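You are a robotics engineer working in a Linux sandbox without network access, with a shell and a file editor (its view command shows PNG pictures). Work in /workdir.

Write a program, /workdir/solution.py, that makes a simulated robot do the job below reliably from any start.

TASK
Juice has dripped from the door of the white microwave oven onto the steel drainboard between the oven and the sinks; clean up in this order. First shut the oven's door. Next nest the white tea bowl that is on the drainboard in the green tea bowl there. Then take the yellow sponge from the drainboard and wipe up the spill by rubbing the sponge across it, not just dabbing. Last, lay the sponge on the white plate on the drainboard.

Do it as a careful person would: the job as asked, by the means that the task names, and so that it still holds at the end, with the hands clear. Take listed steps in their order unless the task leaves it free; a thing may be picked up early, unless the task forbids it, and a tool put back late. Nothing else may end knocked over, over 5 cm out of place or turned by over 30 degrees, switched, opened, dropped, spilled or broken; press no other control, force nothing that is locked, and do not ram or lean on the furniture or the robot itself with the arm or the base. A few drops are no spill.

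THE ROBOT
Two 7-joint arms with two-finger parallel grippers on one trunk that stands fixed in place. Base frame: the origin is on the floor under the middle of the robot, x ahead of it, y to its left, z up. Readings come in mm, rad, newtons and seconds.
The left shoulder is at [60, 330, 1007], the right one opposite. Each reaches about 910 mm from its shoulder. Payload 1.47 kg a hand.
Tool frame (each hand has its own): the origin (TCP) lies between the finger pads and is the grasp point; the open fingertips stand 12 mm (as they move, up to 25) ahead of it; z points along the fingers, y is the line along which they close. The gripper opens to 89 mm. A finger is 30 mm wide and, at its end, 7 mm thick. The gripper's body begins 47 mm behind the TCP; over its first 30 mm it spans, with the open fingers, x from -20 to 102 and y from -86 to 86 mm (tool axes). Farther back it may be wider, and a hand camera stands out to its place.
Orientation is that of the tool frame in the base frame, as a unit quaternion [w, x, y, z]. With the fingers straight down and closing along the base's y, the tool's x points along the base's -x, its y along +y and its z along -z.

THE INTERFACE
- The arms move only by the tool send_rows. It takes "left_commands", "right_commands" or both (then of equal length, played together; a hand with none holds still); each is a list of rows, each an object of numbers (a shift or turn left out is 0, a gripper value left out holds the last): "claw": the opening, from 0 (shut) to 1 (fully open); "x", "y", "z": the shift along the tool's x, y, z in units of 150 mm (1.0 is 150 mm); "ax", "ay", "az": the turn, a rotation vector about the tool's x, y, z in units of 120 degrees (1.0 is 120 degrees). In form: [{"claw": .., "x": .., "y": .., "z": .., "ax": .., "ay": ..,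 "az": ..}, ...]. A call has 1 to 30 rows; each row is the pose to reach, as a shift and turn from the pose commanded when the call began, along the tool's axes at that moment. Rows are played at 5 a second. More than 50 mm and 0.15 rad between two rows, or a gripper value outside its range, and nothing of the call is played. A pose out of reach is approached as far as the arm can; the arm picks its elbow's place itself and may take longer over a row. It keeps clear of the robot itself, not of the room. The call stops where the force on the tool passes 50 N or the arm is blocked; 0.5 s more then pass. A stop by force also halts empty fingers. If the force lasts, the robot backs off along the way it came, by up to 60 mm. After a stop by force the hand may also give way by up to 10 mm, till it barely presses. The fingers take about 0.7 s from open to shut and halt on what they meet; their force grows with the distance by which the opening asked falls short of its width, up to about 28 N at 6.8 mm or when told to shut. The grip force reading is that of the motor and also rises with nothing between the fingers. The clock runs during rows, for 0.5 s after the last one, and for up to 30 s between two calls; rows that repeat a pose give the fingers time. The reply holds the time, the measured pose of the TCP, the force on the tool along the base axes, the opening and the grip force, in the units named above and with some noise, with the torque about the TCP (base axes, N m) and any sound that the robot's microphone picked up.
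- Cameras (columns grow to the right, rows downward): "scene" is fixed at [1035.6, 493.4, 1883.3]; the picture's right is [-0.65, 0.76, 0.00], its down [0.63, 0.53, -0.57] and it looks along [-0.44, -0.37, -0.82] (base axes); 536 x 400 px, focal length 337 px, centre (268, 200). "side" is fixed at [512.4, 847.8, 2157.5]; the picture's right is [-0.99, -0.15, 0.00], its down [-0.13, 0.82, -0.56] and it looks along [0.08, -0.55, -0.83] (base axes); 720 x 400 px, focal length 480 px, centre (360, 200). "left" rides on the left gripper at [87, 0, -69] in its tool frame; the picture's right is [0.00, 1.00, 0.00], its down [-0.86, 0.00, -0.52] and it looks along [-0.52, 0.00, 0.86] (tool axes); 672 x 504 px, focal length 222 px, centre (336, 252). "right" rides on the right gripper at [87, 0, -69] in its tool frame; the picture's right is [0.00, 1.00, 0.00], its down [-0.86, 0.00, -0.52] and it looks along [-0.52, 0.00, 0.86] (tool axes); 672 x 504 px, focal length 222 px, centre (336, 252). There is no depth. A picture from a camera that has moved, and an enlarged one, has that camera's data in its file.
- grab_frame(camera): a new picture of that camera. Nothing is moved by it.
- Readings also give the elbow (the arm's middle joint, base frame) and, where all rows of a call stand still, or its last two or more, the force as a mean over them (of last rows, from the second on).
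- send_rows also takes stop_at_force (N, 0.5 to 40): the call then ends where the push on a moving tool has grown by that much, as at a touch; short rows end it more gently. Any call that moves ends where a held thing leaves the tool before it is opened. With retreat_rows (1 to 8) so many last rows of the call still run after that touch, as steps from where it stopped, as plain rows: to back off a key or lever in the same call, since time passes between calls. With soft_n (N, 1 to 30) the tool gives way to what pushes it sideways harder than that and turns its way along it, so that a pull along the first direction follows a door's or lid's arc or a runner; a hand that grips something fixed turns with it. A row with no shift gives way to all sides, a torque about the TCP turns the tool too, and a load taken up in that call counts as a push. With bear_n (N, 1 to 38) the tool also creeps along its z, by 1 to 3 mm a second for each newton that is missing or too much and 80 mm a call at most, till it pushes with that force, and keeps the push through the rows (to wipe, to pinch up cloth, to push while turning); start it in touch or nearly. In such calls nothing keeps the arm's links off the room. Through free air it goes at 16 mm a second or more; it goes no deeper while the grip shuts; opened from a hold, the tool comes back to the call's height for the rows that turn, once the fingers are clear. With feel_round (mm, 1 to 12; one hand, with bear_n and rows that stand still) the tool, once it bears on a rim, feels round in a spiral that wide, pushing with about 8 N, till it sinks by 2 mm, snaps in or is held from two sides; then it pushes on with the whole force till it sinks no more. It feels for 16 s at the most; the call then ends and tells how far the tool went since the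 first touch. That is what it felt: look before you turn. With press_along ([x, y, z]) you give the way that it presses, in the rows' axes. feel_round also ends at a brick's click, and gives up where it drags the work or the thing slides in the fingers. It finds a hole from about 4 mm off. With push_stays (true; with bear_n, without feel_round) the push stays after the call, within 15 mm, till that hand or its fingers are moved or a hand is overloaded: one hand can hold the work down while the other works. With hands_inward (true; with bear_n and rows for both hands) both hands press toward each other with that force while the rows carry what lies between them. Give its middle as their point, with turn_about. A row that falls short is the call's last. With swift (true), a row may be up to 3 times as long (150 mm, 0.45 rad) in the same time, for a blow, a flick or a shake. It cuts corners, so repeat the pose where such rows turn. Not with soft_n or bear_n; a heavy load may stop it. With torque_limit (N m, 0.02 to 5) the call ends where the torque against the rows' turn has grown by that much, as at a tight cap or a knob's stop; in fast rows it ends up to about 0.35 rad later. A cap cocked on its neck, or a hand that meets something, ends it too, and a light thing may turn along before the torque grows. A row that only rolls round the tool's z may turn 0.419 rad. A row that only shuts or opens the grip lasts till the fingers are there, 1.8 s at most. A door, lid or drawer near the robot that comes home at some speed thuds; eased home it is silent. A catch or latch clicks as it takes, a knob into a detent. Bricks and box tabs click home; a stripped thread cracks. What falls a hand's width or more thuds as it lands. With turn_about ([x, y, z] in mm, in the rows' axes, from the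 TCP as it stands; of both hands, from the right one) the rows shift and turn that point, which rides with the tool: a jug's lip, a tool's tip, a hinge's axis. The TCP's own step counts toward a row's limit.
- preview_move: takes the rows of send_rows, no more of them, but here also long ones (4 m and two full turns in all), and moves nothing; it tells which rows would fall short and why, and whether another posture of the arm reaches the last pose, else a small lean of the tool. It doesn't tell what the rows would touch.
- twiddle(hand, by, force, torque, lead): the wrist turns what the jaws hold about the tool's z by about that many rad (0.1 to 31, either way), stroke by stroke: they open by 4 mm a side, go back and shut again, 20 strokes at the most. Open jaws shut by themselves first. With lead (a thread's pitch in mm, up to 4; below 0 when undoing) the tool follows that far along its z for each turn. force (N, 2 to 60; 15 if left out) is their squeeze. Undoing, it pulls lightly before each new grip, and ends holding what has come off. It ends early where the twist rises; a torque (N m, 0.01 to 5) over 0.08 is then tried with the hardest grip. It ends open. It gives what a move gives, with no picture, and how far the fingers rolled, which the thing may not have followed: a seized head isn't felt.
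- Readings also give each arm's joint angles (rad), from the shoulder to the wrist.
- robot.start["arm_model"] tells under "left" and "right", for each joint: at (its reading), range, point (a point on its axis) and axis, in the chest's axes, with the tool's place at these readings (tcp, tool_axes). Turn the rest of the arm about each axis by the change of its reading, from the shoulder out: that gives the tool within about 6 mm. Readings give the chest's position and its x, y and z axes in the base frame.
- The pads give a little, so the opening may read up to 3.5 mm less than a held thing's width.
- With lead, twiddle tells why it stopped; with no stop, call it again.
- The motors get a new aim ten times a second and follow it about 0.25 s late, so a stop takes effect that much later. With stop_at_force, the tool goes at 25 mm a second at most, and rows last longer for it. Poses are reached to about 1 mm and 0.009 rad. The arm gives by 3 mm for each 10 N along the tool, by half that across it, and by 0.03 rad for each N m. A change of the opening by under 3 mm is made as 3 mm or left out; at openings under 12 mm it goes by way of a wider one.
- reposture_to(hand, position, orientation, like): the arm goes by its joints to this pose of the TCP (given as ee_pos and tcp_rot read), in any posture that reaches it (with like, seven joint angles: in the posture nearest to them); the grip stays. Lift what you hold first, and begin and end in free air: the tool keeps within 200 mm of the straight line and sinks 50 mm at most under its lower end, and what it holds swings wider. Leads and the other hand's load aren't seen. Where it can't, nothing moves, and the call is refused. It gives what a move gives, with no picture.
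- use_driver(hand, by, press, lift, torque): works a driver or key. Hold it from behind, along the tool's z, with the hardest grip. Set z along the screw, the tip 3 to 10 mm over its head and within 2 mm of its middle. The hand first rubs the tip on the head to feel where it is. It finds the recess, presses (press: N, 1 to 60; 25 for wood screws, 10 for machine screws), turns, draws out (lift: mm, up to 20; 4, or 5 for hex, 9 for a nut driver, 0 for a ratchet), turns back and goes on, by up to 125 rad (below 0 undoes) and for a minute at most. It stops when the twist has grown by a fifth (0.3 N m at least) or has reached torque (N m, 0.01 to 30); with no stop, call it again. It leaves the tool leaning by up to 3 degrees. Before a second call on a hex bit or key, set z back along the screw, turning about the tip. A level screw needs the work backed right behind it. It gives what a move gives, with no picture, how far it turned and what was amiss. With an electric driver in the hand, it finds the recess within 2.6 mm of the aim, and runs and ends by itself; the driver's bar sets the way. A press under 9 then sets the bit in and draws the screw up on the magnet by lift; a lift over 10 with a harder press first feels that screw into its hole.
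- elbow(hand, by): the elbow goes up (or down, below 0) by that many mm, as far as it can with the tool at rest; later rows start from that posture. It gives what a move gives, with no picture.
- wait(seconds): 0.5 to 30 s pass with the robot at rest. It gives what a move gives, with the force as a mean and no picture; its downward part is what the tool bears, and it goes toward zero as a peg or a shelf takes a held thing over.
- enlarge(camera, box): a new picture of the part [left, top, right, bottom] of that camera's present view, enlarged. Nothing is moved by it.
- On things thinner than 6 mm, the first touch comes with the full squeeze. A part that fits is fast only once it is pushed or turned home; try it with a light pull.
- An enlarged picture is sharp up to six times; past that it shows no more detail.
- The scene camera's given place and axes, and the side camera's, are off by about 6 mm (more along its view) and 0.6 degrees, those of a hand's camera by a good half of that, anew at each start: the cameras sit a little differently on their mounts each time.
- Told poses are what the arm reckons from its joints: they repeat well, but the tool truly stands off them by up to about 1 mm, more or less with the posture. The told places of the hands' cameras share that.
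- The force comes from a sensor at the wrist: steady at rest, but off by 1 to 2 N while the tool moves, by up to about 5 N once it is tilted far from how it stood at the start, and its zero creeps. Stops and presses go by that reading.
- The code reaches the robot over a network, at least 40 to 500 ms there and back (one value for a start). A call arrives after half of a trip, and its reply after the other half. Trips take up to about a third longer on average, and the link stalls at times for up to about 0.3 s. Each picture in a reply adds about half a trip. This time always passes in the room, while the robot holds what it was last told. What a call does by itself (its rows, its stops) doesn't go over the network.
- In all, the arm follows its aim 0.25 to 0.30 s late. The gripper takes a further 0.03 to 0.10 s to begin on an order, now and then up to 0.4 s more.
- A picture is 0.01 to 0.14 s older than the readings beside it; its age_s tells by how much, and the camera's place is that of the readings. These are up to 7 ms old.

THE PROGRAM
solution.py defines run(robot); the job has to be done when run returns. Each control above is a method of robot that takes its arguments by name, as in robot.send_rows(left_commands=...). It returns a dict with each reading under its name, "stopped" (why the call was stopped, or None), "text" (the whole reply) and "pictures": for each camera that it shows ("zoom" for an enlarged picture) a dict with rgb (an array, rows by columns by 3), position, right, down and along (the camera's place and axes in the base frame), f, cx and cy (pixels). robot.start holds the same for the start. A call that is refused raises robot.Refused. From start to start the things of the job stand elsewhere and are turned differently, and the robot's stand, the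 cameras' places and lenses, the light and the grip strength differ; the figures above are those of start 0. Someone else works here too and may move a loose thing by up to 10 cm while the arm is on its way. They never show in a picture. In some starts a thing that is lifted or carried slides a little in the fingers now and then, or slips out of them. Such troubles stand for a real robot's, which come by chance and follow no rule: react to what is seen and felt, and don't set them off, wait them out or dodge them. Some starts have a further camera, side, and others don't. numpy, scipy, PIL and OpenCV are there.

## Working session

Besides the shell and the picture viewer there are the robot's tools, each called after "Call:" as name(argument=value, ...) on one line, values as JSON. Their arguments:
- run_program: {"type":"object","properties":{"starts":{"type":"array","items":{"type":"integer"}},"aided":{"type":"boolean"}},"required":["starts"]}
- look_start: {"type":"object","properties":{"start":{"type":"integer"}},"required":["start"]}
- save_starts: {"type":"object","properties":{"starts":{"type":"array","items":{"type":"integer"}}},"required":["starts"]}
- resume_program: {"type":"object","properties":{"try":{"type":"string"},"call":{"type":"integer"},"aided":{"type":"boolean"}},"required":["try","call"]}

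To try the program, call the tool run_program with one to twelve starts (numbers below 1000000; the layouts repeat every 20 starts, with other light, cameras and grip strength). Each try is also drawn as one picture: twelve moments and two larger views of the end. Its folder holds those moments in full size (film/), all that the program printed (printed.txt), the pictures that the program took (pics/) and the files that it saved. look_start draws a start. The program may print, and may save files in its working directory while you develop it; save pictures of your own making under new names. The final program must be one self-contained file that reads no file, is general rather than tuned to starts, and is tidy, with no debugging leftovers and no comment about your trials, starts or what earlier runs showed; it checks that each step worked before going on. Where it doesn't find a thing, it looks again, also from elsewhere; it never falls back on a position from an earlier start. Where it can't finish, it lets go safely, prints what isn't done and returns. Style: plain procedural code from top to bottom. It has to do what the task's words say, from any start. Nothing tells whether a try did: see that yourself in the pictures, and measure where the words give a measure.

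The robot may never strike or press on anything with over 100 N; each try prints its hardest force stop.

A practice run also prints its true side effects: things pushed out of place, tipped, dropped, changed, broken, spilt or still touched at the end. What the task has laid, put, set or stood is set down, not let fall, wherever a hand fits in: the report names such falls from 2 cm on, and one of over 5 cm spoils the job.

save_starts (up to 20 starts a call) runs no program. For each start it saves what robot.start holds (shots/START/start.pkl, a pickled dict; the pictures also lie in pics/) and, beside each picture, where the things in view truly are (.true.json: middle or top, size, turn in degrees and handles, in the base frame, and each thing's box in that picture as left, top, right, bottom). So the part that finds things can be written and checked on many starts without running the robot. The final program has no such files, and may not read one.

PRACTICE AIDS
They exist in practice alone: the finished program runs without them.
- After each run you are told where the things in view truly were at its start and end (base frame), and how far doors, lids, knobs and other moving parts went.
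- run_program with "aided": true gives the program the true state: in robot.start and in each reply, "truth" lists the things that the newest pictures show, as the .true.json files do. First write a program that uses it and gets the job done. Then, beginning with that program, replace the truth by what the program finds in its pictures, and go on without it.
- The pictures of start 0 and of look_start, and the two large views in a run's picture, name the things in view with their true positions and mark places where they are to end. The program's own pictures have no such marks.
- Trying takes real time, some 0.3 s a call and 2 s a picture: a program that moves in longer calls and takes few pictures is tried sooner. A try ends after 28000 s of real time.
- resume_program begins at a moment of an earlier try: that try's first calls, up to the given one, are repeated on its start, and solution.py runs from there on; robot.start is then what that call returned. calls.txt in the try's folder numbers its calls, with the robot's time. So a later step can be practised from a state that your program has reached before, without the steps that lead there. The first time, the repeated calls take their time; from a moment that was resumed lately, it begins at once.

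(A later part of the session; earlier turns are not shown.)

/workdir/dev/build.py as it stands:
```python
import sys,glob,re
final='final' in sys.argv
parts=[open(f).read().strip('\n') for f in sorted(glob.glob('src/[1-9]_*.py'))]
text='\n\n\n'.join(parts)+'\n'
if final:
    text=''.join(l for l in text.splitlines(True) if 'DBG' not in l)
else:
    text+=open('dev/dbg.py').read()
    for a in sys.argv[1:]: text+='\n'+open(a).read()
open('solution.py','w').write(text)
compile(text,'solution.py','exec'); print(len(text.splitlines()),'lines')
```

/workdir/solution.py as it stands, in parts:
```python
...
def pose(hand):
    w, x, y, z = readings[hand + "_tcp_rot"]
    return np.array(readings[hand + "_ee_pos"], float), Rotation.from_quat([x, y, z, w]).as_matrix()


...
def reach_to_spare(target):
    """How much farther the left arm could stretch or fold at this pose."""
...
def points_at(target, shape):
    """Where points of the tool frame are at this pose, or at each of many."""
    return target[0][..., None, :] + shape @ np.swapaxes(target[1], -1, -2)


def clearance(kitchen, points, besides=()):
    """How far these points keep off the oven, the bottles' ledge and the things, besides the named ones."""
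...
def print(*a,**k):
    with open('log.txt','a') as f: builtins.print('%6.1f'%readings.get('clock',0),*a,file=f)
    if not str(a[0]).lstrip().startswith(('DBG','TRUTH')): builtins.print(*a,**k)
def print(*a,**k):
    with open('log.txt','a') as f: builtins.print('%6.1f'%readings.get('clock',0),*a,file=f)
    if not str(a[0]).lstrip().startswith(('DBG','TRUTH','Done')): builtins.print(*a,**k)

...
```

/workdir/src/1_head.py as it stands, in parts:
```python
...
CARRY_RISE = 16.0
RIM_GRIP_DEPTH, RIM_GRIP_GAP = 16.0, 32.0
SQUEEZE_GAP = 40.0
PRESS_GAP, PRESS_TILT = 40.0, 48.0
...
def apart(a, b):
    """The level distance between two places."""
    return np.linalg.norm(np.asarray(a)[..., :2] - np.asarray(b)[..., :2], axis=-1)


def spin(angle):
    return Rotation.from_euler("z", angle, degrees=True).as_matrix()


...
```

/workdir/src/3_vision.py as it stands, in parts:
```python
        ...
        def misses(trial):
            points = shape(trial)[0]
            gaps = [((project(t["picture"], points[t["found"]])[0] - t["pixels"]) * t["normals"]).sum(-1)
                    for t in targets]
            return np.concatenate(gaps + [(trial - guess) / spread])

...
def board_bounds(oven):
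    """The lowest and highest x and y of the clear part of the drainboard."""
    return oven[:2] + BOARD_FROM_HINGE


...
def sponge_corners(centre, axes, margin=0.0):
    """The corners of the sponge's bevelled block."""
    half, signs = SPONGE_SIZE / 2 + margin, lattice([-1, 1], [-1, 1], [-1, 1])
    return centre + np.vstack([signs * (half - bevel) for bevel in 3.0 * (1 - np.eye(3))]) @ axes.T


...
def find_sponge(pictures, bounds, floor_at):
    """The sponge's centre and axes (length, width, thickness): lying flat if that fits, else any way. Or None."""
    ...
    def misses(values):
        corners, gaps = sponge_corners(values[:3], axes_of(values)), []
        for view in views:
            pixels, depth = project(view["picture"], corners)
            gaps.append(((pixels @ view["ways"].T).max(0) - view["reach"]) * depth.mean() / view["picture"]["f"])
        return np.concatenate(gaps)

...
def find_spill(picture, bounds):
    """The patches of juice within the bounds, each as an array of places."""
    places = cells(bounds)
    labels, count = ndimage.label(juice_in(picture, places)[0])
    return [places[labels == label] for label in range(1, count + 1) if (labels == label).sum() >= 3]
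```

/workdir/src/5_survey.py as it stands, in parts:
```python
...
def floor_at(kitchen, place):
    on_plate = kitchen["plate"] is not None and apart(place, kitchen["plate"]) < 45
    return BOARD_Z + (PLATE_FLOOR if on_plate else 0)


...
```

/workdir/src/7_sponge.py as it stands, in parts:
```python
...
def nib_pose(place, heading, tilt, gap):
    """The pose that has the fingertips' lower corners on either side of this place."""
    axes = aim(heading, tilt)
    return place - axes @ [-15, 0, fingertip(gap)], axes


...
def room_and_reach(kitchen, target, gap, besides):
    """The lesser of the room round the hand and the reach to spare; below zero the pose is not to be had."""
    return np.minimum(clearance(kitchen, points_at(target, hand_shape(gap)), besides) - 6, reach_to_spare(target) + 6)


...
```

```bash
cd /workdir && cat src/7_sponge.py src/8_run.py
```

```text
# ---------------------------------------------------------------- steps 3 and 4: the sponge

def nib_pose(place, heading, tilt, gap):
    """The pose that has the fingertips' lower corners on either side of this place."""
    axes = aim(heading, tilt)
    return place - axes @ [-15, 0, fingertip(gap)], axes


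def sponge_heading(sponge):
    """The heading of the sponge's length, the way that points away from the shoulder."""
    radial = heading_of(sponge[0] - LEFT_SHOULDER)
    return radial + (heading_of(sponge[1][:, 0]) - radial + 90) % 180 - 90


def room_and_reach(kitchen, target, gap, besides):
    """The lesser of the room round the hand and the reach to spare; below zero the pose is not to be had."""
    return np.minimum(clearance(kitchen, points_at(target, hand_shape(gap)), besides) - 6, reach_to_spare(target) + 6)


def sponge_grip(kitchen, centre, heading):
    """The merit and the tilt of the best grip across a sponge that lies here with its length along the heading."""
    floor = floor_at(kitchen, centre)
    besides = ("sponge", "plate") if floor > BOARD_Z else ("sponge",)
    choices = []
    for tilt in (40, 45, 35, 50, 30):
        target = nib_pose(spot(centre, floor + NIB_ABOVE_FLOOR), heading, tilt, SQUEEZE_GAP)
        choices.append((min(room_and_reach(kitchen, target, FULL_GAP, besides), 12) - 0.2 * abs(tilt - 40), tilt))
    return max(choices)


def plan_turn(kitchen):
    """How to slide and turn the sponge under the fingertips so that it can be gripped: its two presses."""
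    centre, axes = kitchen["sponge"]
    radial, heading = heading_of(centre - LEFT_SHOULDER), sponge_heading(kitchen["sponge"])
    top = spot(centre, 2 * centre[2] - floor_at(kitchen, centre))
    plans = []
    for back, aside, goal in lattice([0, 25, 50], [-25, 0, 25], [-30, -15, 0, 15, 30]):
        shift = aside * towards(radial + 90) - back * towards(radial)
        twist = (radial + goal - heading + 90) % 180 - 90
        if abs(twist) > 75:
            continue
        presses = [(top + shift * part, radial + twist * (part - 0.5)) for part in (0, 0.5, 1)]
        swept = [sponge_corners(centre + shift * part, spin(twist * part) @ axes) for part in (0.5, 1)]
        merit = min(sponge_grip(kitchen, centre + shift, radial + goal)[0],
                    clearance(kitchen, np.vstack(swept), ("sponge",)) - 4,
                    *(room_and_reach(kitchen, nib_pose(*press, PRESS_TILT, PRESS_GAP), PRESS_GAP, ("sponge",)) for press in presses))
        plans.append((merit - 0.03 * np.linalg.norm(shift) - 0.05 * abs(goal), presses[0], presses[2]))
    print("DBG turn", max(plans, key=lambda plan: plan[0]))
    return max(plans, key=lambda plan: plan[0])[1:]


def turn_sponge(robot, kitchen, first, last):
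    """Press lightly on the sponge with spread fingertips, and take it along."""
    start, end = (nib_pose(*press, PRESS_TILT, PRESS_GAP) for press in (first, last))
    go(robot, "left", (spot(start[0], pose("left")[0][2]), start[1]), shifted(start, 22 * UP), gap=PRESS_GAP, step=20)
    move(robot, "left", shifted(start, -8 * UP), step=3, stop_at_force=6)
    move(robot, "left", (spot(end[0], pose("left")[0][2]), end[1]), step=6, turn=3.5)
    go(robot, "left", shifted(pose("left"), 30 * UP), step=10)
    centre, axes = kitchen["sponge"]
    kitchen["sponge"] = spot(last[0], centre[2]), spin(last[1] - first[1]) @ axes


def holds_sponge():
    return readings["left_grasp_force"] > 1.5 and readings["left_finger_gap"] > 15


def see_sponge(robot, kitchen):
    """Find the sponge anew from where the hand is, and keep that. Gives how far it moved, or None."""
    picture = look(robot)
    hide_bowls(picture, kitchen)
    last, seen = kitchen["sponge"], find_sponge([picture], board_bounds(kitchen["oven"]), lambda place: floor_at(kitchen, place))
    if seen is None:
        return None
    kitchen["sponge"] = seen
    return apart(seen[0], last[0]) + 40 * np.linalg.norm(np.cross(seen[1][:, 0], last[1][:, 0]))


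def take_sponge(robot, kitchen):
    """Grip the sponge across its width and lift it; turn it first if need be. Gives the hand's tilt, or None."""
    for _ in range(6):
        centre, heading = kitchen["sponge"][0], sponge_heading(kitchen["sponge"])
        merit, tilt = sponge_grip(kitchen, centre, heading)
        print("DBG take", centre, heading, merit, tilt)
        if merit < 0:
            heading, tilt = plan_turn(kitchen)[0][1], PRESS_TILT
        for back, z in ((65 if merit < 0 else 20, RIM_Z + 32), (110, RIM_Z + 110)):
            travel(robot, nib_pose(spot(centre - back * towards(heading), z), heading, tilt, FULL_GAP), FULL_GAP)
            moved = see_sponge(robot, kitchen)
            if moved is not None:
                break
        else:
            return None
        if moved < 20 and merit < 0:
            turn_sponge(robot, kitchen, *plan_turn(kitchen))
        elif moved < 20:
            centre, heading = kitchen["sponge"][0], sponge_heading(kitchen["sponge"])
            grip = nib_pose(spot(centre, floor_at(kitchen, centre) + NIB_ABOVE_FLOOR), heading, tilt, SQUEEZE_GAP)
            go(robot, "left", (spot(grip[0], pose("left")[0][2]), grip[1]), shifted(grip, 50 * UP), step=20)
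            if move(robot, "left", grip, step=8, stop_at_force=5):
                return None
            set_gap(robot, SQUEEZE_GAP)
            if holds_sponge():
                move(robot, "left", shifted(grip, CARRY_RISE * UP), step=8)
            kitchen["sponge"] = None
            return tilt if holds_sponge() else None
    return None


def sponge_shape(tilt):
    """Points on the outside of the gripper and the held sponge, in the tool frame."""
    position, axes = nib_pose(NIB_ABOVE_FLOOR * UP, 0, tilt, SQUEEZE_GAP)
    block = lattice(np.linspace(-0.5, 0.5, 4), [-0.5, 0, 0.5], [0, 1]) * SPONGE_SIZE
    return np.vstack([hand_shape(SQUEEZE_GAP), (block - position) @ axes])


def plan_stroke(kitchen, juice, tilt):
    """The sideways stroke that sweeps the most of the juice: its ends, its heading and what it leaves. Or None."""
    middle, shape = spot(juice.mean(0), BOARD_Z + NIB_ABOVE_FLOOR - 4), sponge_shape(tilt)
    radial, best_merit, best = heading_of(middle - LEFT_SHOULDER), 0, None
    for heading in radial + np.arange(-30, 31, 15):
        ahead, aside = towards(heading), towards(heading + 90)
        depth, width = (juice - middle) @ ahead, (juice - middle) @ aside
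        offsets = np.arange(width.min() - 50, width.max() + 55, 5)
        for lane in np.arange(depth.min() - 30, depth.max() + 35, 5):
            places = middle + lane * ahead + offsets[:, None] * aside
            target = nib_pose(places, heading, tilt, SQUEEZE_GAP)
            runs, count = ndimage.label((clearance(kitchen, points_at(target, shape)) > 7) & (reach_to_spare(target) > 0))
            for run in range(1, count + 1):
                low, high = offsets[runs == run][[0, -1]]
                swept = (np.abs(depth - lane) < 36) & (width > low - 18) & (width < high + 18)
                if high - low < 40 or not swept.any():
                    continue
                merit = swept.sum() * (1 - 0.002 * abs(heading - radial) - 0.002 * abs(depth[swept].mean() - lane))
                if merit > best_merit:
                    ends = np.clip([width[swept].min() - 32, width[swept].max() + 32], low, high)
                    best_merit, best = merit, (middle + lane * ahead + ends[:, None] * aside, heading, juice[~swept])
    return best


def rub(robot, kitchen, ends, heading, tilt):
    """Press the sponge on the board and rub it there and back. Tells whether it is still held."""
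    near, far = sorted((nib_pose(end, heading, tilt, SQUEEZE_GAP) for end in ends), key=lambda end: apart(end[0], pose("left")[0]))
    if carry(robot, kitchen, sponge_shape(tilt), shifted(near, 20 * UP)) or not holds_sponge():
        return False
    move(robot, "left", shifted(near, -2 * UP), step=3, stop_at_force=8)
    print("DBG rub", ends, heading, pose("left")[0] - near[0], force("left"))
    down = (pose("left")[0][2] - near[0][2]) * UP
    move(robot, "left", shifted(far, down), shifted(near, down), step=10)
    print("DBG rubbed", force("left"), readings["left_grasp_force"])
    move(robot, "left", shifted(pose("left"), 20 * UP), step=10)
    return holds_sponge()


def check_juice(robot, kitchen, tilt):
    """Look past the held sponge at where the spill was, from more than one side if glare hides some of it."""
    middle, shape = spot(kitchen["spill"].mean(0), BOARD_Z + NIB_ABOVE_FLOOR), sponge_shape(tilt)
    radial, pictures = heading_of(middle - LEFT_SHOULDER), []
    for rise, turn in lattice([CARRY_RISE + 10, 85], [0, -25, 25]):
        target = nib_pose(middle - 150 * towards(radial + turn) + rise * UP, radial + turn, tilt, SQUEEZE_GAP)
        if clearance(kitchen, points_at(target, shape)) > 12 and reach_to_spare(target) > 0:
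            if carry(robot, kitchen, shape, target) and not holds_sponge():
                return
            pictures.append(look(robot))
            if see_juice(kitchen, pictures) > 0.95:
                return


def wipe(robot, kitchen, tilt):
    """Rub the held sponge across the juice till none shows. Tells whether the sponge is still held."""
    for _ in range(4):
        juice = kitchen["juice"]
        for _ in range(5):
            stroke = plan_stroke(kitchen, juice, tilt) if len(juice) else None
            if stroke is None:
                break
            ends, heading, juice = stroke
            if not rub(robot, kitchen, ends, heading, tilt):
                return False
        check_juice(robot, kitchen, tilt)
        if not holds_sponge() or not len(kitchen["juice"]):
            break
    return holds_sponge()


def plate_pose(kitchen, tilt):
    """The pose that has the held sponge lying in the middle of the plate, with room to open the fingers."""
    def merit(heading):
        room = room_and_reach(kitchen, nib_pose(place, heading, tilt, SQUEEZE_GAP), FULL_GAP, ("plate",))
        return min(room, 20) - 0.1 * abs(heading - radial)

    place = spot(kitchen["plate"], BOARD_Z + PLATE_FLOOR + NIB_ABOVE_FLOOR)
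    radial = heading_of(place - LEFT_SHOULDER)
    return nib_pose(place, max(radial + np.arange(-45, 46, 15), key=merit), tilt, SQUEEZE_GAP)


def lay_sponge(robot, kitchen, tilt):
    """Bring the held sponge over the plate, wherever that is seen now, and lower it till it lies."""
    for _ in range(4):
        laid = plate_pose(kitchen, tilt)
        for back, rise in ((30, 0), (130, 90)):
            over = shifted(laid, (PLATE_HEIGHT - PLATE_FLOOR + CARRY_RISE + rise) * UP - back * spot(laid[1][:, 2], 0))
            if carry(robot, kitchen, sponge_shape(tilt), over) and not holds_sponge():
                return
            picture = look(robot)
            hide_sponge(picture)
            moved = see_rim(picture, kitchen, "plate")
            if moved is not None:
                break
        if moved is None or moved < 20:
            break
    laid = plate_pose(kitchen, tilt)
    if not carry(robot, kitchen, sponge_shape(tilt), shifted(laid, (PLATE_HEIGHT - PLATE_FLOOR + CARRY_RISE) * UP)):
        lower(robot, laid[0][2] - 7)
        print("DBG laid", pose("left")[0] - laid[0], force("left"))


def release_sponge(robot):
    set_gap(robot, max(80, readings["left_finger_gap"]))
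    go(robot, "left", shifted(pose("left"), 45 * UP), step=15)


def sponge_on_plate(kitchen):
    if kitchen["sponge"] is None or kitchen["plate"] is None:
        return False
    return apart(kitchen["sponge"][0], kitchen["plate"]) < 30


def wipe_and_lay(robot, kitchen):
    if any(kitchen[name] is None for name in ("sponge", "plate", "spill")):
        survey(robot, kitchen, "sponge", "plate", "spill")
    for _ in range(8):
        tilt = take_sponge(robot, kitchen)
        if tilt is not None and wipe(robot, kitchen, tilt):
            lay_sponge(robot, kitchen, tilt)
        release_sponge(robot)
        survey(robot, kitchen, "sponge", "plate")
        if sponge_on_plate(kitchen) and not len(kitchen["juice"]):
            return
    raise Unfinished("the sponge could not be brought to the juice and then to the plate")
# ---------------------------------------------------------------- the job

def let_go(robot):
    """Set down what the left hand still holds, and take both hands clear."""
    for hand in ("left", "right"):
        try:
            if hand == "left" and holds_bowl():
                lower(robot, RIM_Z)
                release_bowl(robot)
            elif hand == "left" and holds_sponge():
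                lower(robot, BOARD_Z + 33)
                release_sponge(robot)
            if np.linalg.norm(pose(hand)[0] - PARKED[hand]) > 20:
                park(robot, hand)
        except (Unfinished, robot.Refused) as reason:
            print(f"The {hand} hand could not be taken clear: {reason}")


def run(robot):
    note(robot.start)
    kitchen = dict.fromkeys(("oven", "white", "green", "bare green", "plate", "sponge", "spill", "juice"))
    kitchen.update(others=[], nested=False)
    to_do = ["shut the oven's door", "nest the tea bowls", "wipe up the juice and lay the sponge on the plate"]
    try:
        calibrate(robot, "right")
        calibrate(robot, "left")
        for step in (shut_door, nest_bowls, wipe_and_lay):
            step(robot, kitchen)
            print("Done:", to_do.pop(0))
    except (Unfinished, robot.Refused) as reason:
        print(f"Not done: {'; '.join(to_do)} ({reason})")
    let_go(robot)
```

```bash
cd /workdir && python3 dev/build.py final && awk 'length>120 {print FILENAME": "FNR": "length}' solution.py; grep -n '' src/*.py | grep -v DBG | awk -F: '{l=$0; sub(/^[^:]*:[^:]*:/,"",l); if (length(l)>120) print $1":"$2": "l}'; python3 -m pyflakes solution.py 2>&1 | head; cat dev/dbg.py
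```

```text
1214 lines
solution.py: 35: 125
solution.py: 593: 121
solution.py: 631: 124
solution.py: 742: 131
solution.py: 992: 133
solution.py: 1016: 129
solution.py: 1071: 122
solution.py: 1086: 131
src/1_head.py:35: SURVEY_VIEWS = (((450, -80, 1100, 0, 55), (530, 90, 1180, 0, 38)),  # pairs of x, y from the board's middle, z, heading, tilt
src/3_vision.py:329:             fit = optimize.least_squares(lambda v: np.concatenate([misses(v), (v - guess) / spread]), guess, max_nfev=25)
src/4_door.py:4:     for place, tilt in (((500, -330, 1250), 38), ((480, -200, 1290), 38), ((480, -470, 1290), 38), ((420, -330, 1330), 45)):
src/5_survey.py:67:     kitchen["juice"] = np.vstack([places[:0], *(patch for picture in pictures for patch in find_spill(picture, kitchen["spill"]))])
src/7_sponge.py:46:                     *(room_and_reach(kitchen, nib_pose(*press, PRESS_TILT, PRESS_GAP), PRESS_GAP, ("sponge",)) for press in presses))
src/7_sponge.py:71:     last, seen = kitchen["sponge"], find_sponge([picture], board_bounds(kitchen["oven"]), lambda place: floor_at(kitchen, place))
src/7_sponge.py:127:             runs, count = ndimage.label((clearance(kitchen, points_at(target, shape)) > 7) & (reach_to_spare(target) > 0))
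src/7_sponge.py:142:     near, far = sorted((nib_pose(end, heading, tilt, SQUEEZE_GAP) for end in ends), key=lambda end: apart(end[0], pose("left")[0]))
python3.13: No module named pyflakes

np.set_printoptions(precision=1,suppress=True,linewidth=200,legacy='1.21')
_last={}
def dbg_truth(reply):
    for t in reply.get('truth',[]):
        if t['name'] not in('tea bowl','sponge','plate'): continue
        c=np.array(t['centre'],float); L=_last.setdefault(t['name'],[])
        key=t.get('id')
        if not L or min(np.linalg.norm(c-x) for x in L)>2.5:
            ax=np.array(t['corners']) if 'corners' in t else None
            print('   TRUTH t',reply.get('clock'),t['name'],t['centre'],'yaw',t.get('yaw'),'tilt',t.get('tilt'),'tcp',np.round(reply.get('left_ee_pos',[0,0,0])))
    for name in ('tea bowl','sponge','plate'):
        now=[np.array(t['centre'],float) for t in reply.get('truth',[]) if t['name']==name]
        if now: _last[name]=now+[x for x in _last.get(name,[]) if min(np.linalg.norm(x-c) for c in now)>111 and name=='tea bowl']
import builtins
def print(*a,**k):
    with open('log.txt','a') as f: builtins.print('%6.1f'%readings.get('clock',0),*a,file=f)
    if not str(a[0]).lstrip().startswith(('DBG','TRUTH')): builtins.print(*a,**k)
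def print(*a,**k):
    with open('log.txt','a') as f: builtins.print('%6.1f'%readings.get('clock',0),*a,file=f)
    if not str(a[0]).lstrip().startswith(('DBG','TRUTH','Done')): builtins.print(*a,**k)
```

```bash
cd /workdir && cp -r src dev/src_before_tidy && python3 - <<'E'
def sub(f,a,b):
    t=open(f).read(); assert t.count(a)==1,(f,a,t.count(a)); open(f,'w').write(t.replace(a,b))
sub('src/1_head.py','''SURVEY_VIEWS = (((450, -80, 1100, 0, 55), (530, 90, 1180, 0, 38)),  # pairs of x, y from the board's middle, z, heading, tilt
''','''OVEN_VIEWS = ((500, -330, 1250, 38), (480, -200, 1290, 38), (480, -470, 1290, 38), (420, -330, 1330, 45))
# Pairs of views of the drainboard: x, y from the board's middle, z, heading and tilt.
SURVEY_VIEWS = (((450, -80, 1100, 0, 55), (530, 90, 1180, 0, 38)),
''')
sub('src/1_head.py','RIM_GRIP_DEPTH, RIM_GRIP_GAP = 16.0, 32.0','RIM_GRIP_DEPTH, RIM_GRIP_GAP = 17.0, 32.0')
sub('src/1_head.py','(420, -330, 1330, 45))\n','(420, -330, 1330, 45))\n')
sub('src/1_head.py','OVEN_VIEWS = (','# Views of the oven: x, y, z and tilt.\nOVEN_VIEWS = (')
sub('src/4_door.py','''    for place, tilt in (((500, -330, 1250), 38), ((480, -200, 1290), 38), ((480, -470, 1290), 38), ((420, -330, 1330), 45)):
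''','''    for *place, tilt in OVEN_VIEWS:
''')
sub('src/3_vision.py','''            fit = optimize.least_squares(lambda v: np.concatenate([misses(v), (v - guess) / spread]), guess, max_nfev=25)
''','''            fit = optimize.least_squares(lambda v: np.append(misses(v), (v - guess) / spread), guess, max_nfev=25)
''')
sub('src/5_survey.py','''    kitchen["juice"] = np.vstack([places[:0], *(patch for picture in pictures for patch in find_spill(picture, kitchen["spill"]))])
''','''    patches = [patch for picture in pictures for patch in find_spill(picture, kitchen["spill"])]
    kitchen["juice"] = np.vstack([np.empty((0, 3)), *patches])
''')
sub('src/7_sponge.py','''        swept = [sponge_corners(centre + shift * part, spin(twist * part) @ axes) for part in (0.5, 1)]
''','''        hands = [nib_pose(*press, PRESS_TILT, PRESS_GAP) for press in presses]
        swept = [sponge_corners(centre + shift * part, spin(twist * part) @ axes) for part in (0.5, 1)]
''')
sub('src/7_sponge.py','''*(room_and_reach(kitchen, nib_pose(*press, PRESS_TILT, PRESS_GAP), PRESS_GAP, ("sponge",)) for press in presses))''','''*(room_and_reach(kitchen, hand, PRESS_GAP, ("sponge",)) for hand in hands))''')
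sub('src/7_sponge.py','''    last, seen = kitchen["sponge"], find_sponge([picture], board_bounds(kitchen["oven"]), lambda place: floor_at(kitchen, place))
    if seen is None:
        return None
    kitchen["sponge"] = seen
''','''    seen = find_sponge([picture], board_bounds(kitchen["oven"]), lambda place: floor_at(kitchen, place))
    if seen is None:
        return None
    last, kitchen["sponge"] = kitchen["sponge"], seen
''')
sub('src/7_sponge.py','''            runs, count = ndimage.label((clearance(kitchen, points_at(target, shape)) > 7) & (reach_to_spare(target) > 0))
''','''            passable = (clearance(kitchen, points_at(target, shape)) > 7) & (reach_to_spare(target) > 0)
            runs, count = ndimage.label(passable)
''')
sub('src/7_sponge.py','''    near, far = sorted((nib_pose(end, heading, tilt, SQUEEZE_GAP) for end in ends), key=lambda end: apart(end[0], pose("left")[0]))
''','''    targets = [nib_pose(end, heading, tilt, SQUEEZE_GAP) for end in ends]
    near, far = sorted(targets, key=lambda target: apart(target[0], pose("left")[0]))
''')
E
python3 dev/build.py final && awk 'length>120 {print FILENAME": "FNR": "length}' solution.py
python3 - <<'E'
import ast,re,collections
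src=open('/workdir/solution.py').read(); tree=ast.parse(src)
loads=collections.Counter(n.id for n in ast.walk(tree) if isinstance(n,ast.Name) and isinstance(n.ctx,ast.Load))
for n in tree.body:
    if isinstance(n,(ast.FunctionDef,ast.ClassDef)) and not loads[n.name]: print('unused def',n.name)
    if isinstance(n,ast.Assign):
        for t in ast.walk(n.targets[0]):
            if isinstance(t,ast.Name) and not loads[t.id]: print('unused const',t.id)
for f in ast.walk(tree):
    if isinstance(f,ast.FunctionDef):
        L={n.id for n in ast.walk(f) if isinstance(n,ast.Name) and isinstance(n.ctx,ast.Load)}
        S={n.id for n in ast.walk(f) if isinstance(n,ast.Name) and isinstance(n.ctx,ast.Store)}|{a.arg for a in f.args.args}
        if S-L-{'_'}: print(f.name,S-L-{'_'})
print([l for l in src.splitlines() if re.search('truth|dbg|DBG|trial|start [0-9]|open\(',l)])
E
```

```text
1221 lines
['        def misses(trial):', '            points = shape(trial)[0]', '            return np.concatenate(gaps + [(trial - guess) / spread])']<stdin>:14: SyntaxWarning: invalid escape sequence '\('
```

```bash
cd /workdir && sed -i 's/\btrial\b/candidate/g' src/3_vision.py && python3 dev/build.py final && cp solution.py dev/final_v1.py
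```

```text
1221 lines
```

Call:
run_program(starts=[100,101,102,103,104,105,106,107,108,109])

```text
start 100: the program ran to its end; ended at 192 s after 97 calls; force stops 0; side effects: none; picture: runs/015_start100/film.png
truly, at the start (base frame, mm): microwave door middle [650.0, -253.0, 946.0], turned to 30.0 degrees (shut 0.0, open 100.0); tea bowl middle [573.0, 16.0, 877.0], turned -82.0 degrees; tea bowl middle [888.0, 230.0, 877.0], turned 106.0 degrees; sponge middle [880.0, 420.0, 868.0]; plate middle [613.0, 415.0, 864.0], turned -99.0 degrees; microwave power dial middle [710.0, -499.0, 999.0], turned to 180.0 degrees (shut 0.0, open 180.0); microwave timer dial middle [710.0, -499.0, 902.0], turned to 0.0 degrees (shut 0.0, open 300.0)
truly, at the end (base frame, mm): microwave door middle [738.0, -269.0, 946.0], turned to -0.0 degrees (shut 0.0, open 100.0); tea bowl middle [888.0, 229.0, 891.0], turned -61.0 degrees; tea bowl middle [888.0, 230.0, 877.0], turned 106.0 degrees; sponge middle [614.0, 413.0, 877.0]; plate middle [613.0, 415.0, 864.0], turned -99.0 degrees; microwave power dial middle [710.0, -499.0, 999.0], turned to 180.0 degrees (shut 0.0, open 180.0); microwave timer dial middle [710.0, -499.0, 902.0], turned to 0.0 degrees (shut 0.0, open 300.0)
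truly, parts that move: microwave door turns from 0 (shut) to 100 (open) degrees: 30 at the start, 0 to 30 on the way, -0 at the end; microwave power dial turns from 0 (shut) to 180 (open) degrees: 180 at the start, 180 to 180 on the way, 180 at the end; microwave timer dial turns from 0 (shut) to 300 (open) degrees: 0 at the start, 0 to 0 on the way, 0 at the end; microwave turntable turns from 0 (shut) to 90 (open) degrees: 0 at the start, 0 to 0 on the way, 0 at the end; samovar switch turns from 0 (shut) to 90 (open) degrees: 0 at the start, 0 to 0 on the way, 0 at the end; samovar tap key turns from 0 (shut) to 90 (open) degrees: 0 at the start, 0 to 0 on the way, 0 at the end; glasswasher start button slides from 0 (shut) to 2 (open) mm: -0 at the start, -0 to -0 on the way, -0 at the end; glasswasher program dial turns from 0 (shut) to 240 (open) degrees: 0 at the start, 0 to 0 on the way, 0 at the end
Done: shut the oven's door
Done: nest the tea bowls
Done: wipe up the juice and lay the sponge on the plate

start 101: the program ran to its end; ended at 209 s after 97 calls; force stops 0; side effects: none; picture: runs/015_start101/film.png
truly, at the start (base frame, mm): microwave door middle [650.0, -303.0, 946.0], turned to 30.0 degrees (shut 0.0, open 100.0); tea bowl middle [705.0, 185.0, 877.0], turned 169.0 degrees; tea bowl middle [886.0, 190.0, 877.0], turned 2.0 degrees; sponge middle [880.0, 370.0, 868.0]; plate middle [593.0, 388.0, 864.0], turned -95.0 degrees; microwave power dial middle [710.0, -549.0, 999.0], turned to 180.0 degrees (shut 0.0, open 180.0); microwave timer dial middle [710.0, -549.0, 902.0], turned to 0.0 degrees (shut 0.0, open 300.0)
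truly, at the end (base frame, mm): microwave door middle [738.0, -319.0, 946.0], turned to -0.0 degrees (shut 0.0, open 100.0); tea bowl middle [884.0, 189.0, 891.0], turned 172.0 degrees; tea bowl middle [886.0, 190.0, 877.0], turned 2.0 degrees; sponge middle [594.0, 387.0, 877.0]; plate middle [593.0, 388.0, 864.0], turned -95.0 degrees; microwave power dial middle [710.0, -549.0, 999.0], turned to 180.0 degrees (shut 0.0, open 180.0)
truly, parts that move: microwave door turns from 0 (shut) to 100 (open) degrees: 30 at the start, -0 to 30 on the way, -0 at the end; microwave power dial turns from 0 (shut) to 180 (open) degrees: 180 at the start, 180 to 180 on the way, 180 at the end; microwave timer dial turns from 0 (shut) to 300 (open) degrees: 0 at the start, 0 to 0 on the way, 0 at the end; microwave turntable turns from 0 (shut) to 90 (open) degrees: 0 at the start, 0 to 0 on the way, 0 at the end; samovar switch turns from 0 (shut) to 90 (open) degrees: 0 at the start, 0 to 0 on the way, 0 at the end; samovar tap key turns from 0 (shut) to 90 (open) degrees: 0 at the start, 0 to 0 on the way, 0 at the end; glasswasher start button slides from 0 (shut) to 2 (open) mm: -0 at the start, -0 to -0 on the way, -0 at the end; spray bottle trigger turns from 0 (shut) to 20 (open) degrees: -0 at the start, -0 to -0 on the way, -0 at the end
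Done: shut the oven's door
Done: nest the tea bowls
Done: wipe up the juice and lay the sponge on the plate

start 102: the program ran to its end; ended at 191 s after 97 calls; force stops 0; side effects: none; picture: runs/015_start102/film.png
truly, at the start (base frame, mm): microwave door middle [650.0, -353.0, 946.0], turned to 30.0 degrees (shut 0.0, open 100.0); tea bowl middle [539.0, -65.0, 877.0], turned -173.0 degrees; tea bowl middle [830.0, 110.0, 877.0], turned -102.0 degrees; sponge middle [880.0, 320.0, 868.0]; plate middle [679.0, 356.0, 864.0], turned 4.0 degrees; microwave power dial middle [710.0, -598.0, 999.0], turned to 180.0 degrees (shut 0.0, open 180.0)
truly, at the end (base frame, mm): microwave door middle [738.0, -369.0, 946.0], turned to -0.0 degrees (shut 0.0, open 100.0); tea bowl middle [828.0, 111.0, 891.0], turned -150.0 degrees; tea bowl middle [830.0, 110.0, 877.0], turned -103.0 degrees; sponge middle [680.0, 354.0, 877.0]; plate middle [679.0, 356.0, 864.0], turned 4.0 degrees; microwave power dial middle [710.0, -598.0, 999.0], turned to 180.0 degrees (shut 0.0, open 180.0)
truly, parts that move: microwave door turns from 0 (shut) to 100 (open) degrees: 30 at the start, 0 to 30 on the way, -0 at the end; microwave power dial turns from 0 (shut) to 180 (open) degrees: 180 at the start, 180 to 180 on the way, 180 at the end; microwave timer dial turns from 0 (shut) to 300 (open) degrees: 0 at the start, 0 to 0 on the way, 0 at the end; microwave turntable turns from 0 (shut) to 90 (open) degrees: 0 at the start, 0 to 0 on the way, 0 at the end; samovar switch turns from 0 (shut) to 90 (open) degrees: 0 at the start, 0 to 0 on the way, 0 at the end; samovar tap key turns from 0 (shut) to 90 (open) degrees: 0 at the start,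 0 to 0 on the way, 0 at the end; glasswasher start button slides from 0 (shut) to 2 (open) mm: -0 at the start, -0 to -0 on the way, -0 at the end; glasswasher program dial turns from 0 (shut) to 240 (open) degrees: 0 at the start, 0 to 0 on the way, 0 at the end
Done: shut the oven's door
Done: nest the tea bowls
Done: wipe up the juice and lay the sponge on the plate

start 103: the program ran to its end; ended at 197 s after 95 calls; force stops 0; side effects: none; picture: runs/015_start103/film.png
truly, at the start (base frame, mm): microwave door middle [650.0, -403.0, 946.0], turned to 30.0 degrees (shut 0.0, open 100.0); tea bowl middle [582.0, -114.0, 877.0], turned 84.0 degrees; tea bowl middle [780.0, 96.0, 877.0], turned -125.0 degrees; sponge middle [880.0, 270.0, 868.0]; plate middle [623.0, 329.0, 864.0], turned -35.0 degrees
truly, at the end (base frame, mm): microwave door middle [738.0, -419.0, 946.0], turned to -0.0 degrees (shut 0.0, open 100.0); tea bowl middle [778.0, 96.0, 891.0], turned 105.0 degrees; tea bowl middle [780.0, 96.0, 877.0], turned -125.0 degrees; sponge middle [623.0, 327.0, 877.0]; plate middle [623.0, 329.0, 864.0], turned -35.0 degrees; microwave power dial middle [710.0, -648.0, 999.0], turned to 180.0 degrees (shut 0.0, open 180.0)
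truly, parts that move: microwave door turns from 0 (shut) to 100 (open) degrees: 30 at the start, -0 to 30 on the way, -0 at the end; microwave power dial turns from 0 (shut) to 180 (open) degrees: 180 at the start, 180 to 180 on the way, 180 at the end; water heater switch turns from 0 (shut) to 90 (open) degrees: 0 at the start, 0 to 0 on the way, 0 at the end; microwave timer dial turns from 0 (shut) to 300 (open) degrees: 0 at the start, 0 to 0 on the way, 0 at the end; microwave turntable turns from 0 (shut) to 90 (open) degrees: 0 at the start, 0 to 0 on the way, 0 at the end; samovar switch turns from 0 (shut) to 90 (open) degrees: 0 at the start, 0 to 0 on the way, 0 at the end; samovar tap key turns from 0 (shut) to 90 (open) degrees: 0 at the start, 0 to 0 on the way, 0 at the end; glasswasher start button slides from 0 (shut) to 2 (open) mm: -0 at the start, -0 to -0 on the way, -0 at the end
Done: shut the oven's door
Done: nest the tea bowls
Done: wipe up the juice and lay the sponge on the plate

start 104: the program ran to its end; ended at 187 s after 99 calls; force stops 0; side effects: none; picture: runs/015_start104/film.png
truly, at the start (base frame, mm): microwave door middle [650.0, -303.0, 946.0], turned to 30.0 degrees (shut 0.0, open 100.0); tea bowl middle [570.0, -10.0, 877.0], turned 40.0 degrees; tea bowl middle [830.0, 160.0, 877.0], turned -102.0 degrees; sponge middle [880.0, 370.0, 868.0]; plate middle [617.0, 459.0, 864.0], turned -1.0 degrees; microwave power dial middle [710.0, -549.0, 999.0], turned to 180.0 degrees (shut 0.0, open 180.0)
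truly, at the end (base frame, mm): microwave door middle [738.0, -319.0, 946.0], turned to -0.0 degrees (shut 0.0, open 100.0); tea bowl middle [829.0, 160.0, 891.0], turned 60.0 degrees; tea bowl middle [830.0, 160.0, 877.0], turned -102.0 degrees; sponge middle [618.0, 460.0, 877.0]; plate middle [617.0, 459.0, 864.0], turned -1.0 degrees; microwave power dial middle [710.0, -549.0, 999.0], turned to 180.0 degrees (shut 0.0, open 180.0)
truly, parts that move: microwave door turns from 0 (shut) to 100 (open) degrees: 30 at the start, 0 to 30 on the way, -0 at the end; microwave power dial turns from 0 (shut) to 180 (open) degrees: 180 at the start, 180 to 180 on the way, 180 at the end; microwave timer dial turns from 0 (shut) to 300 (open) degrees: 0 at the start, 0 to 0 on the way, 0 at the end; microwave turntable turns from 0 (shut) to 90 (open) degrees: 0 at the start, 0 to 0 on the way, 0 at the end; samovar switch turns from 0 (shut) to 90 (open) degrees: 0 at the start, 0 to 0 on the way, 0 at the end; samovar tap key turns from 0 (shut) to 90 (open) degrees: 0 at the start, 0 to 0 on the way, 0 at the end; glasswasher start button slides from 0 (shut) to 2 (open) mm: -0 at the start, -0 to -0 on the way, -0 at the end; glasswasher program dial turns from 0 (shut) to 240 (open) degrees: 0 at the start, 0 to 0 on the way, 0 at the end
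Done: shut the oven's door
Done: nest the tea bowls
Done: wipe up the juice and lay the sponge on the plate

start 105: the program ran to its end; ended at 181 s after 97 calls; force stops 0; side effects: none; picture: runs/015_start105/film.png
truly, at the start (base frame, mm): microwave door middle [650.0, -353.0, 946.0], turned to 30.0 degrees (shut 0.0, open 100.0); tea bowl middle [661.0, 132.0, 877.0], turned -16.0 degrees; tea bowl middle [830.0, 110.0, 877.0], turned -102.0 degrees; sponge middle [880.0, 320.0, 868.0]; plate middle [635.0, 366.0, 864.0], turned 78.0 degrees; microwave power dial middle [710.0, -599.0, 999.0], turned to 180.0 degrees (shut 0.0, open 180.0); microwave timer dial middle [710.0, -599.0, 902.0], turned to 0.0 degrees (shut 0.0, open 300.0)
truly, at the end (base frame, mm): microwave door middle [738.0, -369.0, 946.0], turned to -0.0 degrees (shut 0.0, open 100.0); tea bowl middle [828.0, 109.0, 891.0], turned -17.0 degrees; tea bowl middle [830.0, 110.0, 877.0], turned -102.0 degrees; sponge middle [634.0, 366.0, 877.0]; plate middle [635.0, 366.0, 864.0], turned 78.0 degrees; microwave power dial middle [710.0, -599.0, 999.0], turned to 180.0 degrees (shut 0.0, open 180.0)
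truly, parts that move: microwave door turns from 0 (shut) to 100 (open) degrees: 30 at the start, -0 to 30 on the way, -0 at the end; microwave power dial turns from 0 (shut) to 180 (open) degrees: 180 at the start, 180 to 180 on the way, 180 at the end; microwave timer dial turns from 0 (shut) to 300 (open) degrees: 0 at the start, 0 to 0 on the way, 0 at the end; microwave turntable turns from 0 (shut) to 90 (open) degrees: 0 at the start, 0 to 0 on the way, 0 at the end; samovar switch turns from 0 (shut) to 90 (open) degrees: 0 at the start, 0 to 0 on the way, 0 at the end; samovar tap key turns from 0 (shut) to 90 (open) degrees: 0 at the start, 0 to 0 on the way, 0 at the end; glasswasher start button slides from 0 (shut) to 2 (open) mm: -0 at the start, -0 to -0 on the way, -0 at the end; glasswasher program dial turns from 0 (shut) to 240 (open) degrees: 0 at the start, 0 to 0 on the way, 0 at the end
Done: shut the oven's door
Done: nest the tea bowls
Done: wipe up the juice and lay the sponge on the plate

start 106: the program ran to its end; ended at 222 s after 96 calls; force stops 0; side effects: none; picture: runs/015_start106/film.png
truly, at the start (base frame, mm): microwave door middle [650.0, -253.0, 946.0], turned to 30.0 degrees (shut 0.0, open 100.0); tea bowl middle [591.0, 155.0, 877.0], turned 111.0 degrees; tea bowl middle [807.0, 297.0, 877.0], turned -2.0 degrees; sponge middle [880.0, 420.0, 868.0]; plate middle [621.0, 423.0, 864.0], turned -91.0 degrees; microwave power dial middle [710.0, -499.0, 999.0], turned to 180.0 degrees (shut 0.0, open 180.0); samovar tap key middle [770.0, -780.0, 1053.0], turned to 0.0 degrees (shut 0.0, open 90.0); microwave timer dial middle [710.0, -499.0, 902.0], turned to 0.0 degrees (shut 0.0, open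 300.0); filled tea ball middle [540.0, -930.0, 837.0], turned 180.0 degrees; samovar drip tray middle [690.0, -780.0, 811.0], turned -90.0 degrees; samovar switch middle [804.0, -713.0, 857.0], turned to 0.0 degrees (shut 0.0, open 90.0)
truly, at the end (base frame, mm): microwave door middle [738.0, -269.0, 946.0], turned to -0.0 degrees (shut 0.0, open 100.0); tea bowl middle [808.0, 297.0, 891.0], turned 124.0 degrees; tea bowl middle [808.0, 297.0, 877.0], turned -2.0 degrees; sponge middle [621.0, 422.0, 877.0]; plate middle [621.0, 423.0, 864.0], turned -91.0 degrees; microwave power dial middle [710.0, -499.0, 999.0], turned to 180.0 degrees (shut 0.0, open 180.0); microwave timer dial middle [710.0, -499.0, 902.0], turned to 0.0 degrees (shut 0.0, open 300.0)
truly, parts that move: microwave door turns from 0 (shut) to 100 (open) degrees: 30 at the start, -0 to 30 on the way, -0 at the end; microwave power dial turns from 0 (shut) to 180 (open) degrees: 180 at the start, 180 to 180 on the way, 180 at the end; samovar tap key turns from 0 (shut) to 90 (open) degrees: 0 at the start, 0 to 0 on the way, 0 at the end; microwave timer dial turns from 0 (shut) to 300 (open) degrees: 0 at the start, 0 to 0 on the way, 0 at the end; samovar switch turns from 0 (shut) to 90 (open) degrees: 0 at the start, 0 to 0 on the way, 0 at the end; microwave turntable turns from 0 (shut) to 90 (open) degrees: 0 at the start, 0 to 0 on the way, 0 at the end; glasswasher start button slides from 0 (shut) to 2 (open) mm: -0 at the start, -0 to -0 on the way, -0 at the end; glasswasher program dial turns from 0 (shut) to 240 (open) degrees: 0 at the start, 0 to 0 on the way, 0 at the end
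Done: shut the oven's door
Done: nest the tea bowls
Done: wipe up the juice and lay the sponge on the plate

start 107: the program ran to its end; ended at 206 s after 97 calls; force stops 0; side effects: none; picture: runs/015_start107/film.png
truly, at the start (base frame, mm): microwave door middle [650.0, -253.0, 946.0], turned to 30.0 degrees (shut 0.0, open 100.0); tea bowl middle [614.0, 175.0, 877.0], turned 76.0 degrees; tea bowl middle [893.0, 223.0, 877.0], turned -76.0 degrees; sponge middle [880.0, 420.0, 868.0]; plate middle [696.0, 468.0, 864.0], turned -172.0 degrees; microwave power dial middle [710.0, -499.0, 999.0], turned to 180.0 degrees (shut 0.0, open 180.0); samovar tap key middle [770.0, -780.0, 1053.0], turned to 0.0 degrees (shut 0.0, open 90.0); microwave timer dial middle [710.0, -499.0, 902.0], turned to 0.0 degrees (shut 0.0, open 300.0); filled tea ball middle [540.0, -930.0, 837.0], turned 180.0 degrees; samovar drip tray middle [690.0, -780.0, 811.0], turned -90.0 degrees; samovar switch middle [804.0, -713.0, 857.0], turned to 0.0 degrees (shut 0.0, open 90.0)
truly, at the end (base frame, mm): microwave door middle [738.0, -269.0, 946.0], turned to -0.0 degrees (shut 0.0, open 100.0); tea bowl middle [892.0, 222.0, 891.0], turned 83.0 degrees; tea bowl middle [893.0, 223.0, 877.0], turned -76.0 degrees; sponge middle [698.0, 467.0, 877.0]; plate middle [696.0, 468.0, 864.0], turned -172.0 degrees; microwave power dial middle [710.0, -499.0, 999.0], turned to 180.0 degrees (shut 0.0, open 180.0); microwave timer dial middle [710.0, -499.0, 902.0], turned to 0.0 degrees (shut 0.0, open 300.0)
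truly, parts that move: microwave door turns from 0 (shut) to 100 (open) degrees: 30 at the start, -0 to 30 on the way, -0 at the end; microwave power dial turns from 0 (shut) to 180 (open) degrees: 180 at the start, 180 to 180 on the way, 180 at the end; samovar tap key turns from 0 (shut) to 90 (open) degrees: 0 at the start, 0 to 0 on the way, 0 at the end; microwave timer dial turns from 0 (shut) to 300 (open) degrees: 0 at the start, 0 to 0 on the way, 0 at the end; samovar switch turns from 0 (shut) to 90 (open) degrees: 0 at the start, 0 to 0 on the way, 0 at the end; microwave turntable turns from 0 (shut) to 90 (open) degrees: 0 at the start, 0 to 0 on the way, 0 at the end; glasswasher start button slides from 0 (shut) to 2 (open) mm: -0 at the start, -0 to -0 on the way, -0 at the end; spray bottle trigger turns from 0 (shut) to 20 (open) degrees: -0 at the start, -0 to -0 on the way, -0 at the end
Done: shut the oven's door
Done: nest the tea bowls
Done: wipe up the juice and lay the sponge on the plate

start 108: the program ran to its end; ended at 191 s after 100 calls; force stops 0; side effects: none; picture: runs/015_start108/film.png
truly, at the start (base frame, mm): microwave door middle [650.0, -353.0, 946.0], turned to 30.0 degrees (shut 0.0, open 100.0); tea bowl middle [597.0, 80.0, 877.0], turned 47.0 degrees; tea bowl middle [799.0, 94.0, 877.0], turned 107.0 degrees; sponge middle [880.0, 320.0, 868.0]; plate middle [659.0, 351.0, 864.0], turned -152.0 degrees; microwave power dial middle [710.0, -598.0, 999.0], turned to 180.0 degrees (shut 0.0, open 180.0)
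truly, at the end (base frame, mm): microwave door middle [738.0, -369.0, 946.0], turned to 0.0 degrees (shut 0.0, open 100.0); tea bowl middle [796.0, 94.0, 892.0], turned 52.0 degrees; tea bowl middle [799.0, 94.0, 877.0], turned 107.0 degrees; sponge middle [660.0, 353.0, 877.0]; plate middle [659.0, 351.0, 864.0], turned -152.0 degrees; microwave power dial middle [710.0, -598.0, 999.0], turned to 180.0 degrees (shut 0.0, open 180.0)
truly, parts that move: microwave door turns from 0 (shut) to 100 (open) degrees: 30 at the start, 0 to 30 on the way, 0 at the end; microwave power dial turns from 0 (shut) to 180 (open) degrees: 180 at the start, 180 to 180 on the way, 180 at the end; water heater switch turns from 0 (shut) to 90 (open) degrees: 0 at the start, 0 to 0 on the way, 0 at the end; microwave timer dial turns from 0 (shut) to 300 (open) degrees: 0 at the start, 0 to 0 on the way, 0 at the end; microwave turntable turns from 0 (shut) to 90 (open) degrees: 0 at the start, 0 to 0 on the way, 0 at the end; samovar switch turns from 0 (shut) to 90 (open) degrees: 0 at the start, 0 to 0 on the way, 0 at the end; samovar tap key turns from 0 (shut) to 90 (open) degrees: 0 at the start, 0 to 0 on the way, 0 at the end; glasswasher start button slides from 0 (shut) to 2 (open) mm: -0 at the start, -0 to -0 on the way, -0 at the end
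Done: shut the oven's door
Done: nest the tea bowls
Done: wipe up the juice and lay the sponge on the plate

start 109: the program ran to its end; ended at 223 s after 101 calls; force stops 0; side effects: none; picture: runs/015_start109/film.png
truly, at the start (base frame, mm): microwave door middle [650.0, -303.0, 946.0], turned to 30.0 degrees (shut 0.0, open 100.0); tea bowl middle [537.0, 171.0, 877.0], turned -94.0 degrees; tea bowl middle [714.0, 188.0, 877.0], turned -23.0 degrees; sponge middle [880.0, 370.0, 868.0]; plate middle [603.0, 409.0, 864.0], turned -82.0 degrees
truly, at the end (base frame, mm): microwave door middle [738.0, -319.0, 946.0], turned to -0.0 degrees (shut 0.0, open 100.0); tea bowl middle [716.0, 187.0, 889.0], turned -101.0 degrees; tea bowl middle [715.0, 187.0, 877.0], turned -26.0 degrees; sponge middle [602.0, 409.0, 877.0]; plate middle [603.0, 409.0, 864.0], turned -82.0 degrees; microwave power dial middle [710.0, -549.0, 999.0], turned to 180.0 degrees (shut 0.0, open 180.0)
truly, parts that move: microwave door turns from 0 (shut) to 100 (open) degrees: 30 at the start, -0 to 30 on the way, -0 at the end; microwave power dial turns from 0 (shut) to 180 (open) degrees: 180 at the start, 180 to 180 on the way, 180 at the end; microwave timer dial turns from 0 (shut) to 300 (open) degrees: 0 at the start, 0 to 0 on the way, 0 at the end; microwave turntable turns from 0 (shut) to 90 (open) degrees: 0 at the start, 0 to 0 on the way, 0 at the end; samovar switch turns from 0 (shut) to 90 (open) degrees: 0 at the start, 0 to 0 on the way, 0 at the end; samovar tap key turns from 0 (shut) to 90 (open) degrees: 0 at the start, 0 to 0 on the way, 0 at the end; glasswasher start button slides from 0 (shut) to 2 (open) mm: -0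 at the start, -0 to -0 on the way, -0 at the end; glasswasher program dial turns from 0 (shut) to 240 (open) degrees: 0 at the start, 0 to 0 on the way, 0 at the end
Done: shut the oven's door
Done: nest the tea bowls
Done: wipe up the juice and lay the sponge on the plate
```

```bash
cd /workdir && ls runs/015_start100 runs/015_start100/film runs/015_start100/pics | head -80; cat dev/mont.py; cat runs/015_start100/printed.txt
```

```text
runs/015_start100:
calls.txt
film
film.png
pics
printed.txt
solution.py

runs/015_start100/film:
00_0s.png
01_18s.png
02_37s.png
03_49s.png
04_62s.png
05_76s.png
06_93s.png
07_110s.png
08_126s.png
09_147s.png
10_176s.png
11_192s.png

runs/015_start100/pics:
000_left.json
000_left.png
000_right.json
000_right.png
000_scene.json
000_scene.png
000_side.json
000_side.png
002_right.json
002_right.png
004_left.json
004_left.png
009_right.json
009_right.png
034_right.json
034_right.png
039_left.json
039_left.png
045_left.json
045_left.png
048_left.json
048_left.png
051_left.json
051_left.png
053_left.json
053_left.png
058_left.json
058_left.png
061_left.json
061_left.png
063_left.json
063_left.png
071_left.json
071_left.png
073_left.json
073_left.png
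076_left.json
076_left.png
084_left.json
084_left.png
108_left.json
108_left.png
110_left.json
110_left.png
117_left.json
117_left.png
120_left.json
120_left.png
import sys,cv2,numpy as np
def mont(files,out,cols,scale=1.0,labels=None):
    ims=[cv2.imread(f) if isinstance(f,str) else f for f in files]
    ims=[cv2.resize(i,None,fx=scale,fy=scale,interpolation=cv2.INTER_AREA if scale<1 else cv2.INTER_CUBIC) for i in ims]
    h=max(i.shape[0] for i in ims);w=max(i.shape[1] for i in ims)
    rows=(len(ims)+cols-1)//cols
    o=np.zeros((rows*h,cols*w,3),np.uint8)
    for k,i in enumerate(ims):
        i=i.copy()
        if labels: cv2.putText(i,str(labels[k]),(4,16),0,0.55,(0,255,0),2)
        o[k//cols*h:k//cols*h+i.shape[0],k%cols*w:k%cols*w+i.shape[1]]=i
    cv2.imwrite(out,o)
if __name__=='__main__':
    mont(sys.argv[4:],sys.argv[1],int(sys.argv[2]),float(sys.argv[3]),labels=[f.replace('shots/','').replace('pics/','')[-28:] for f in sys.argv[4:]])
Done: shut the oven's door
Done: nest the tea bowls
Done: wipe up the juice and lay the sponge on the plate
```

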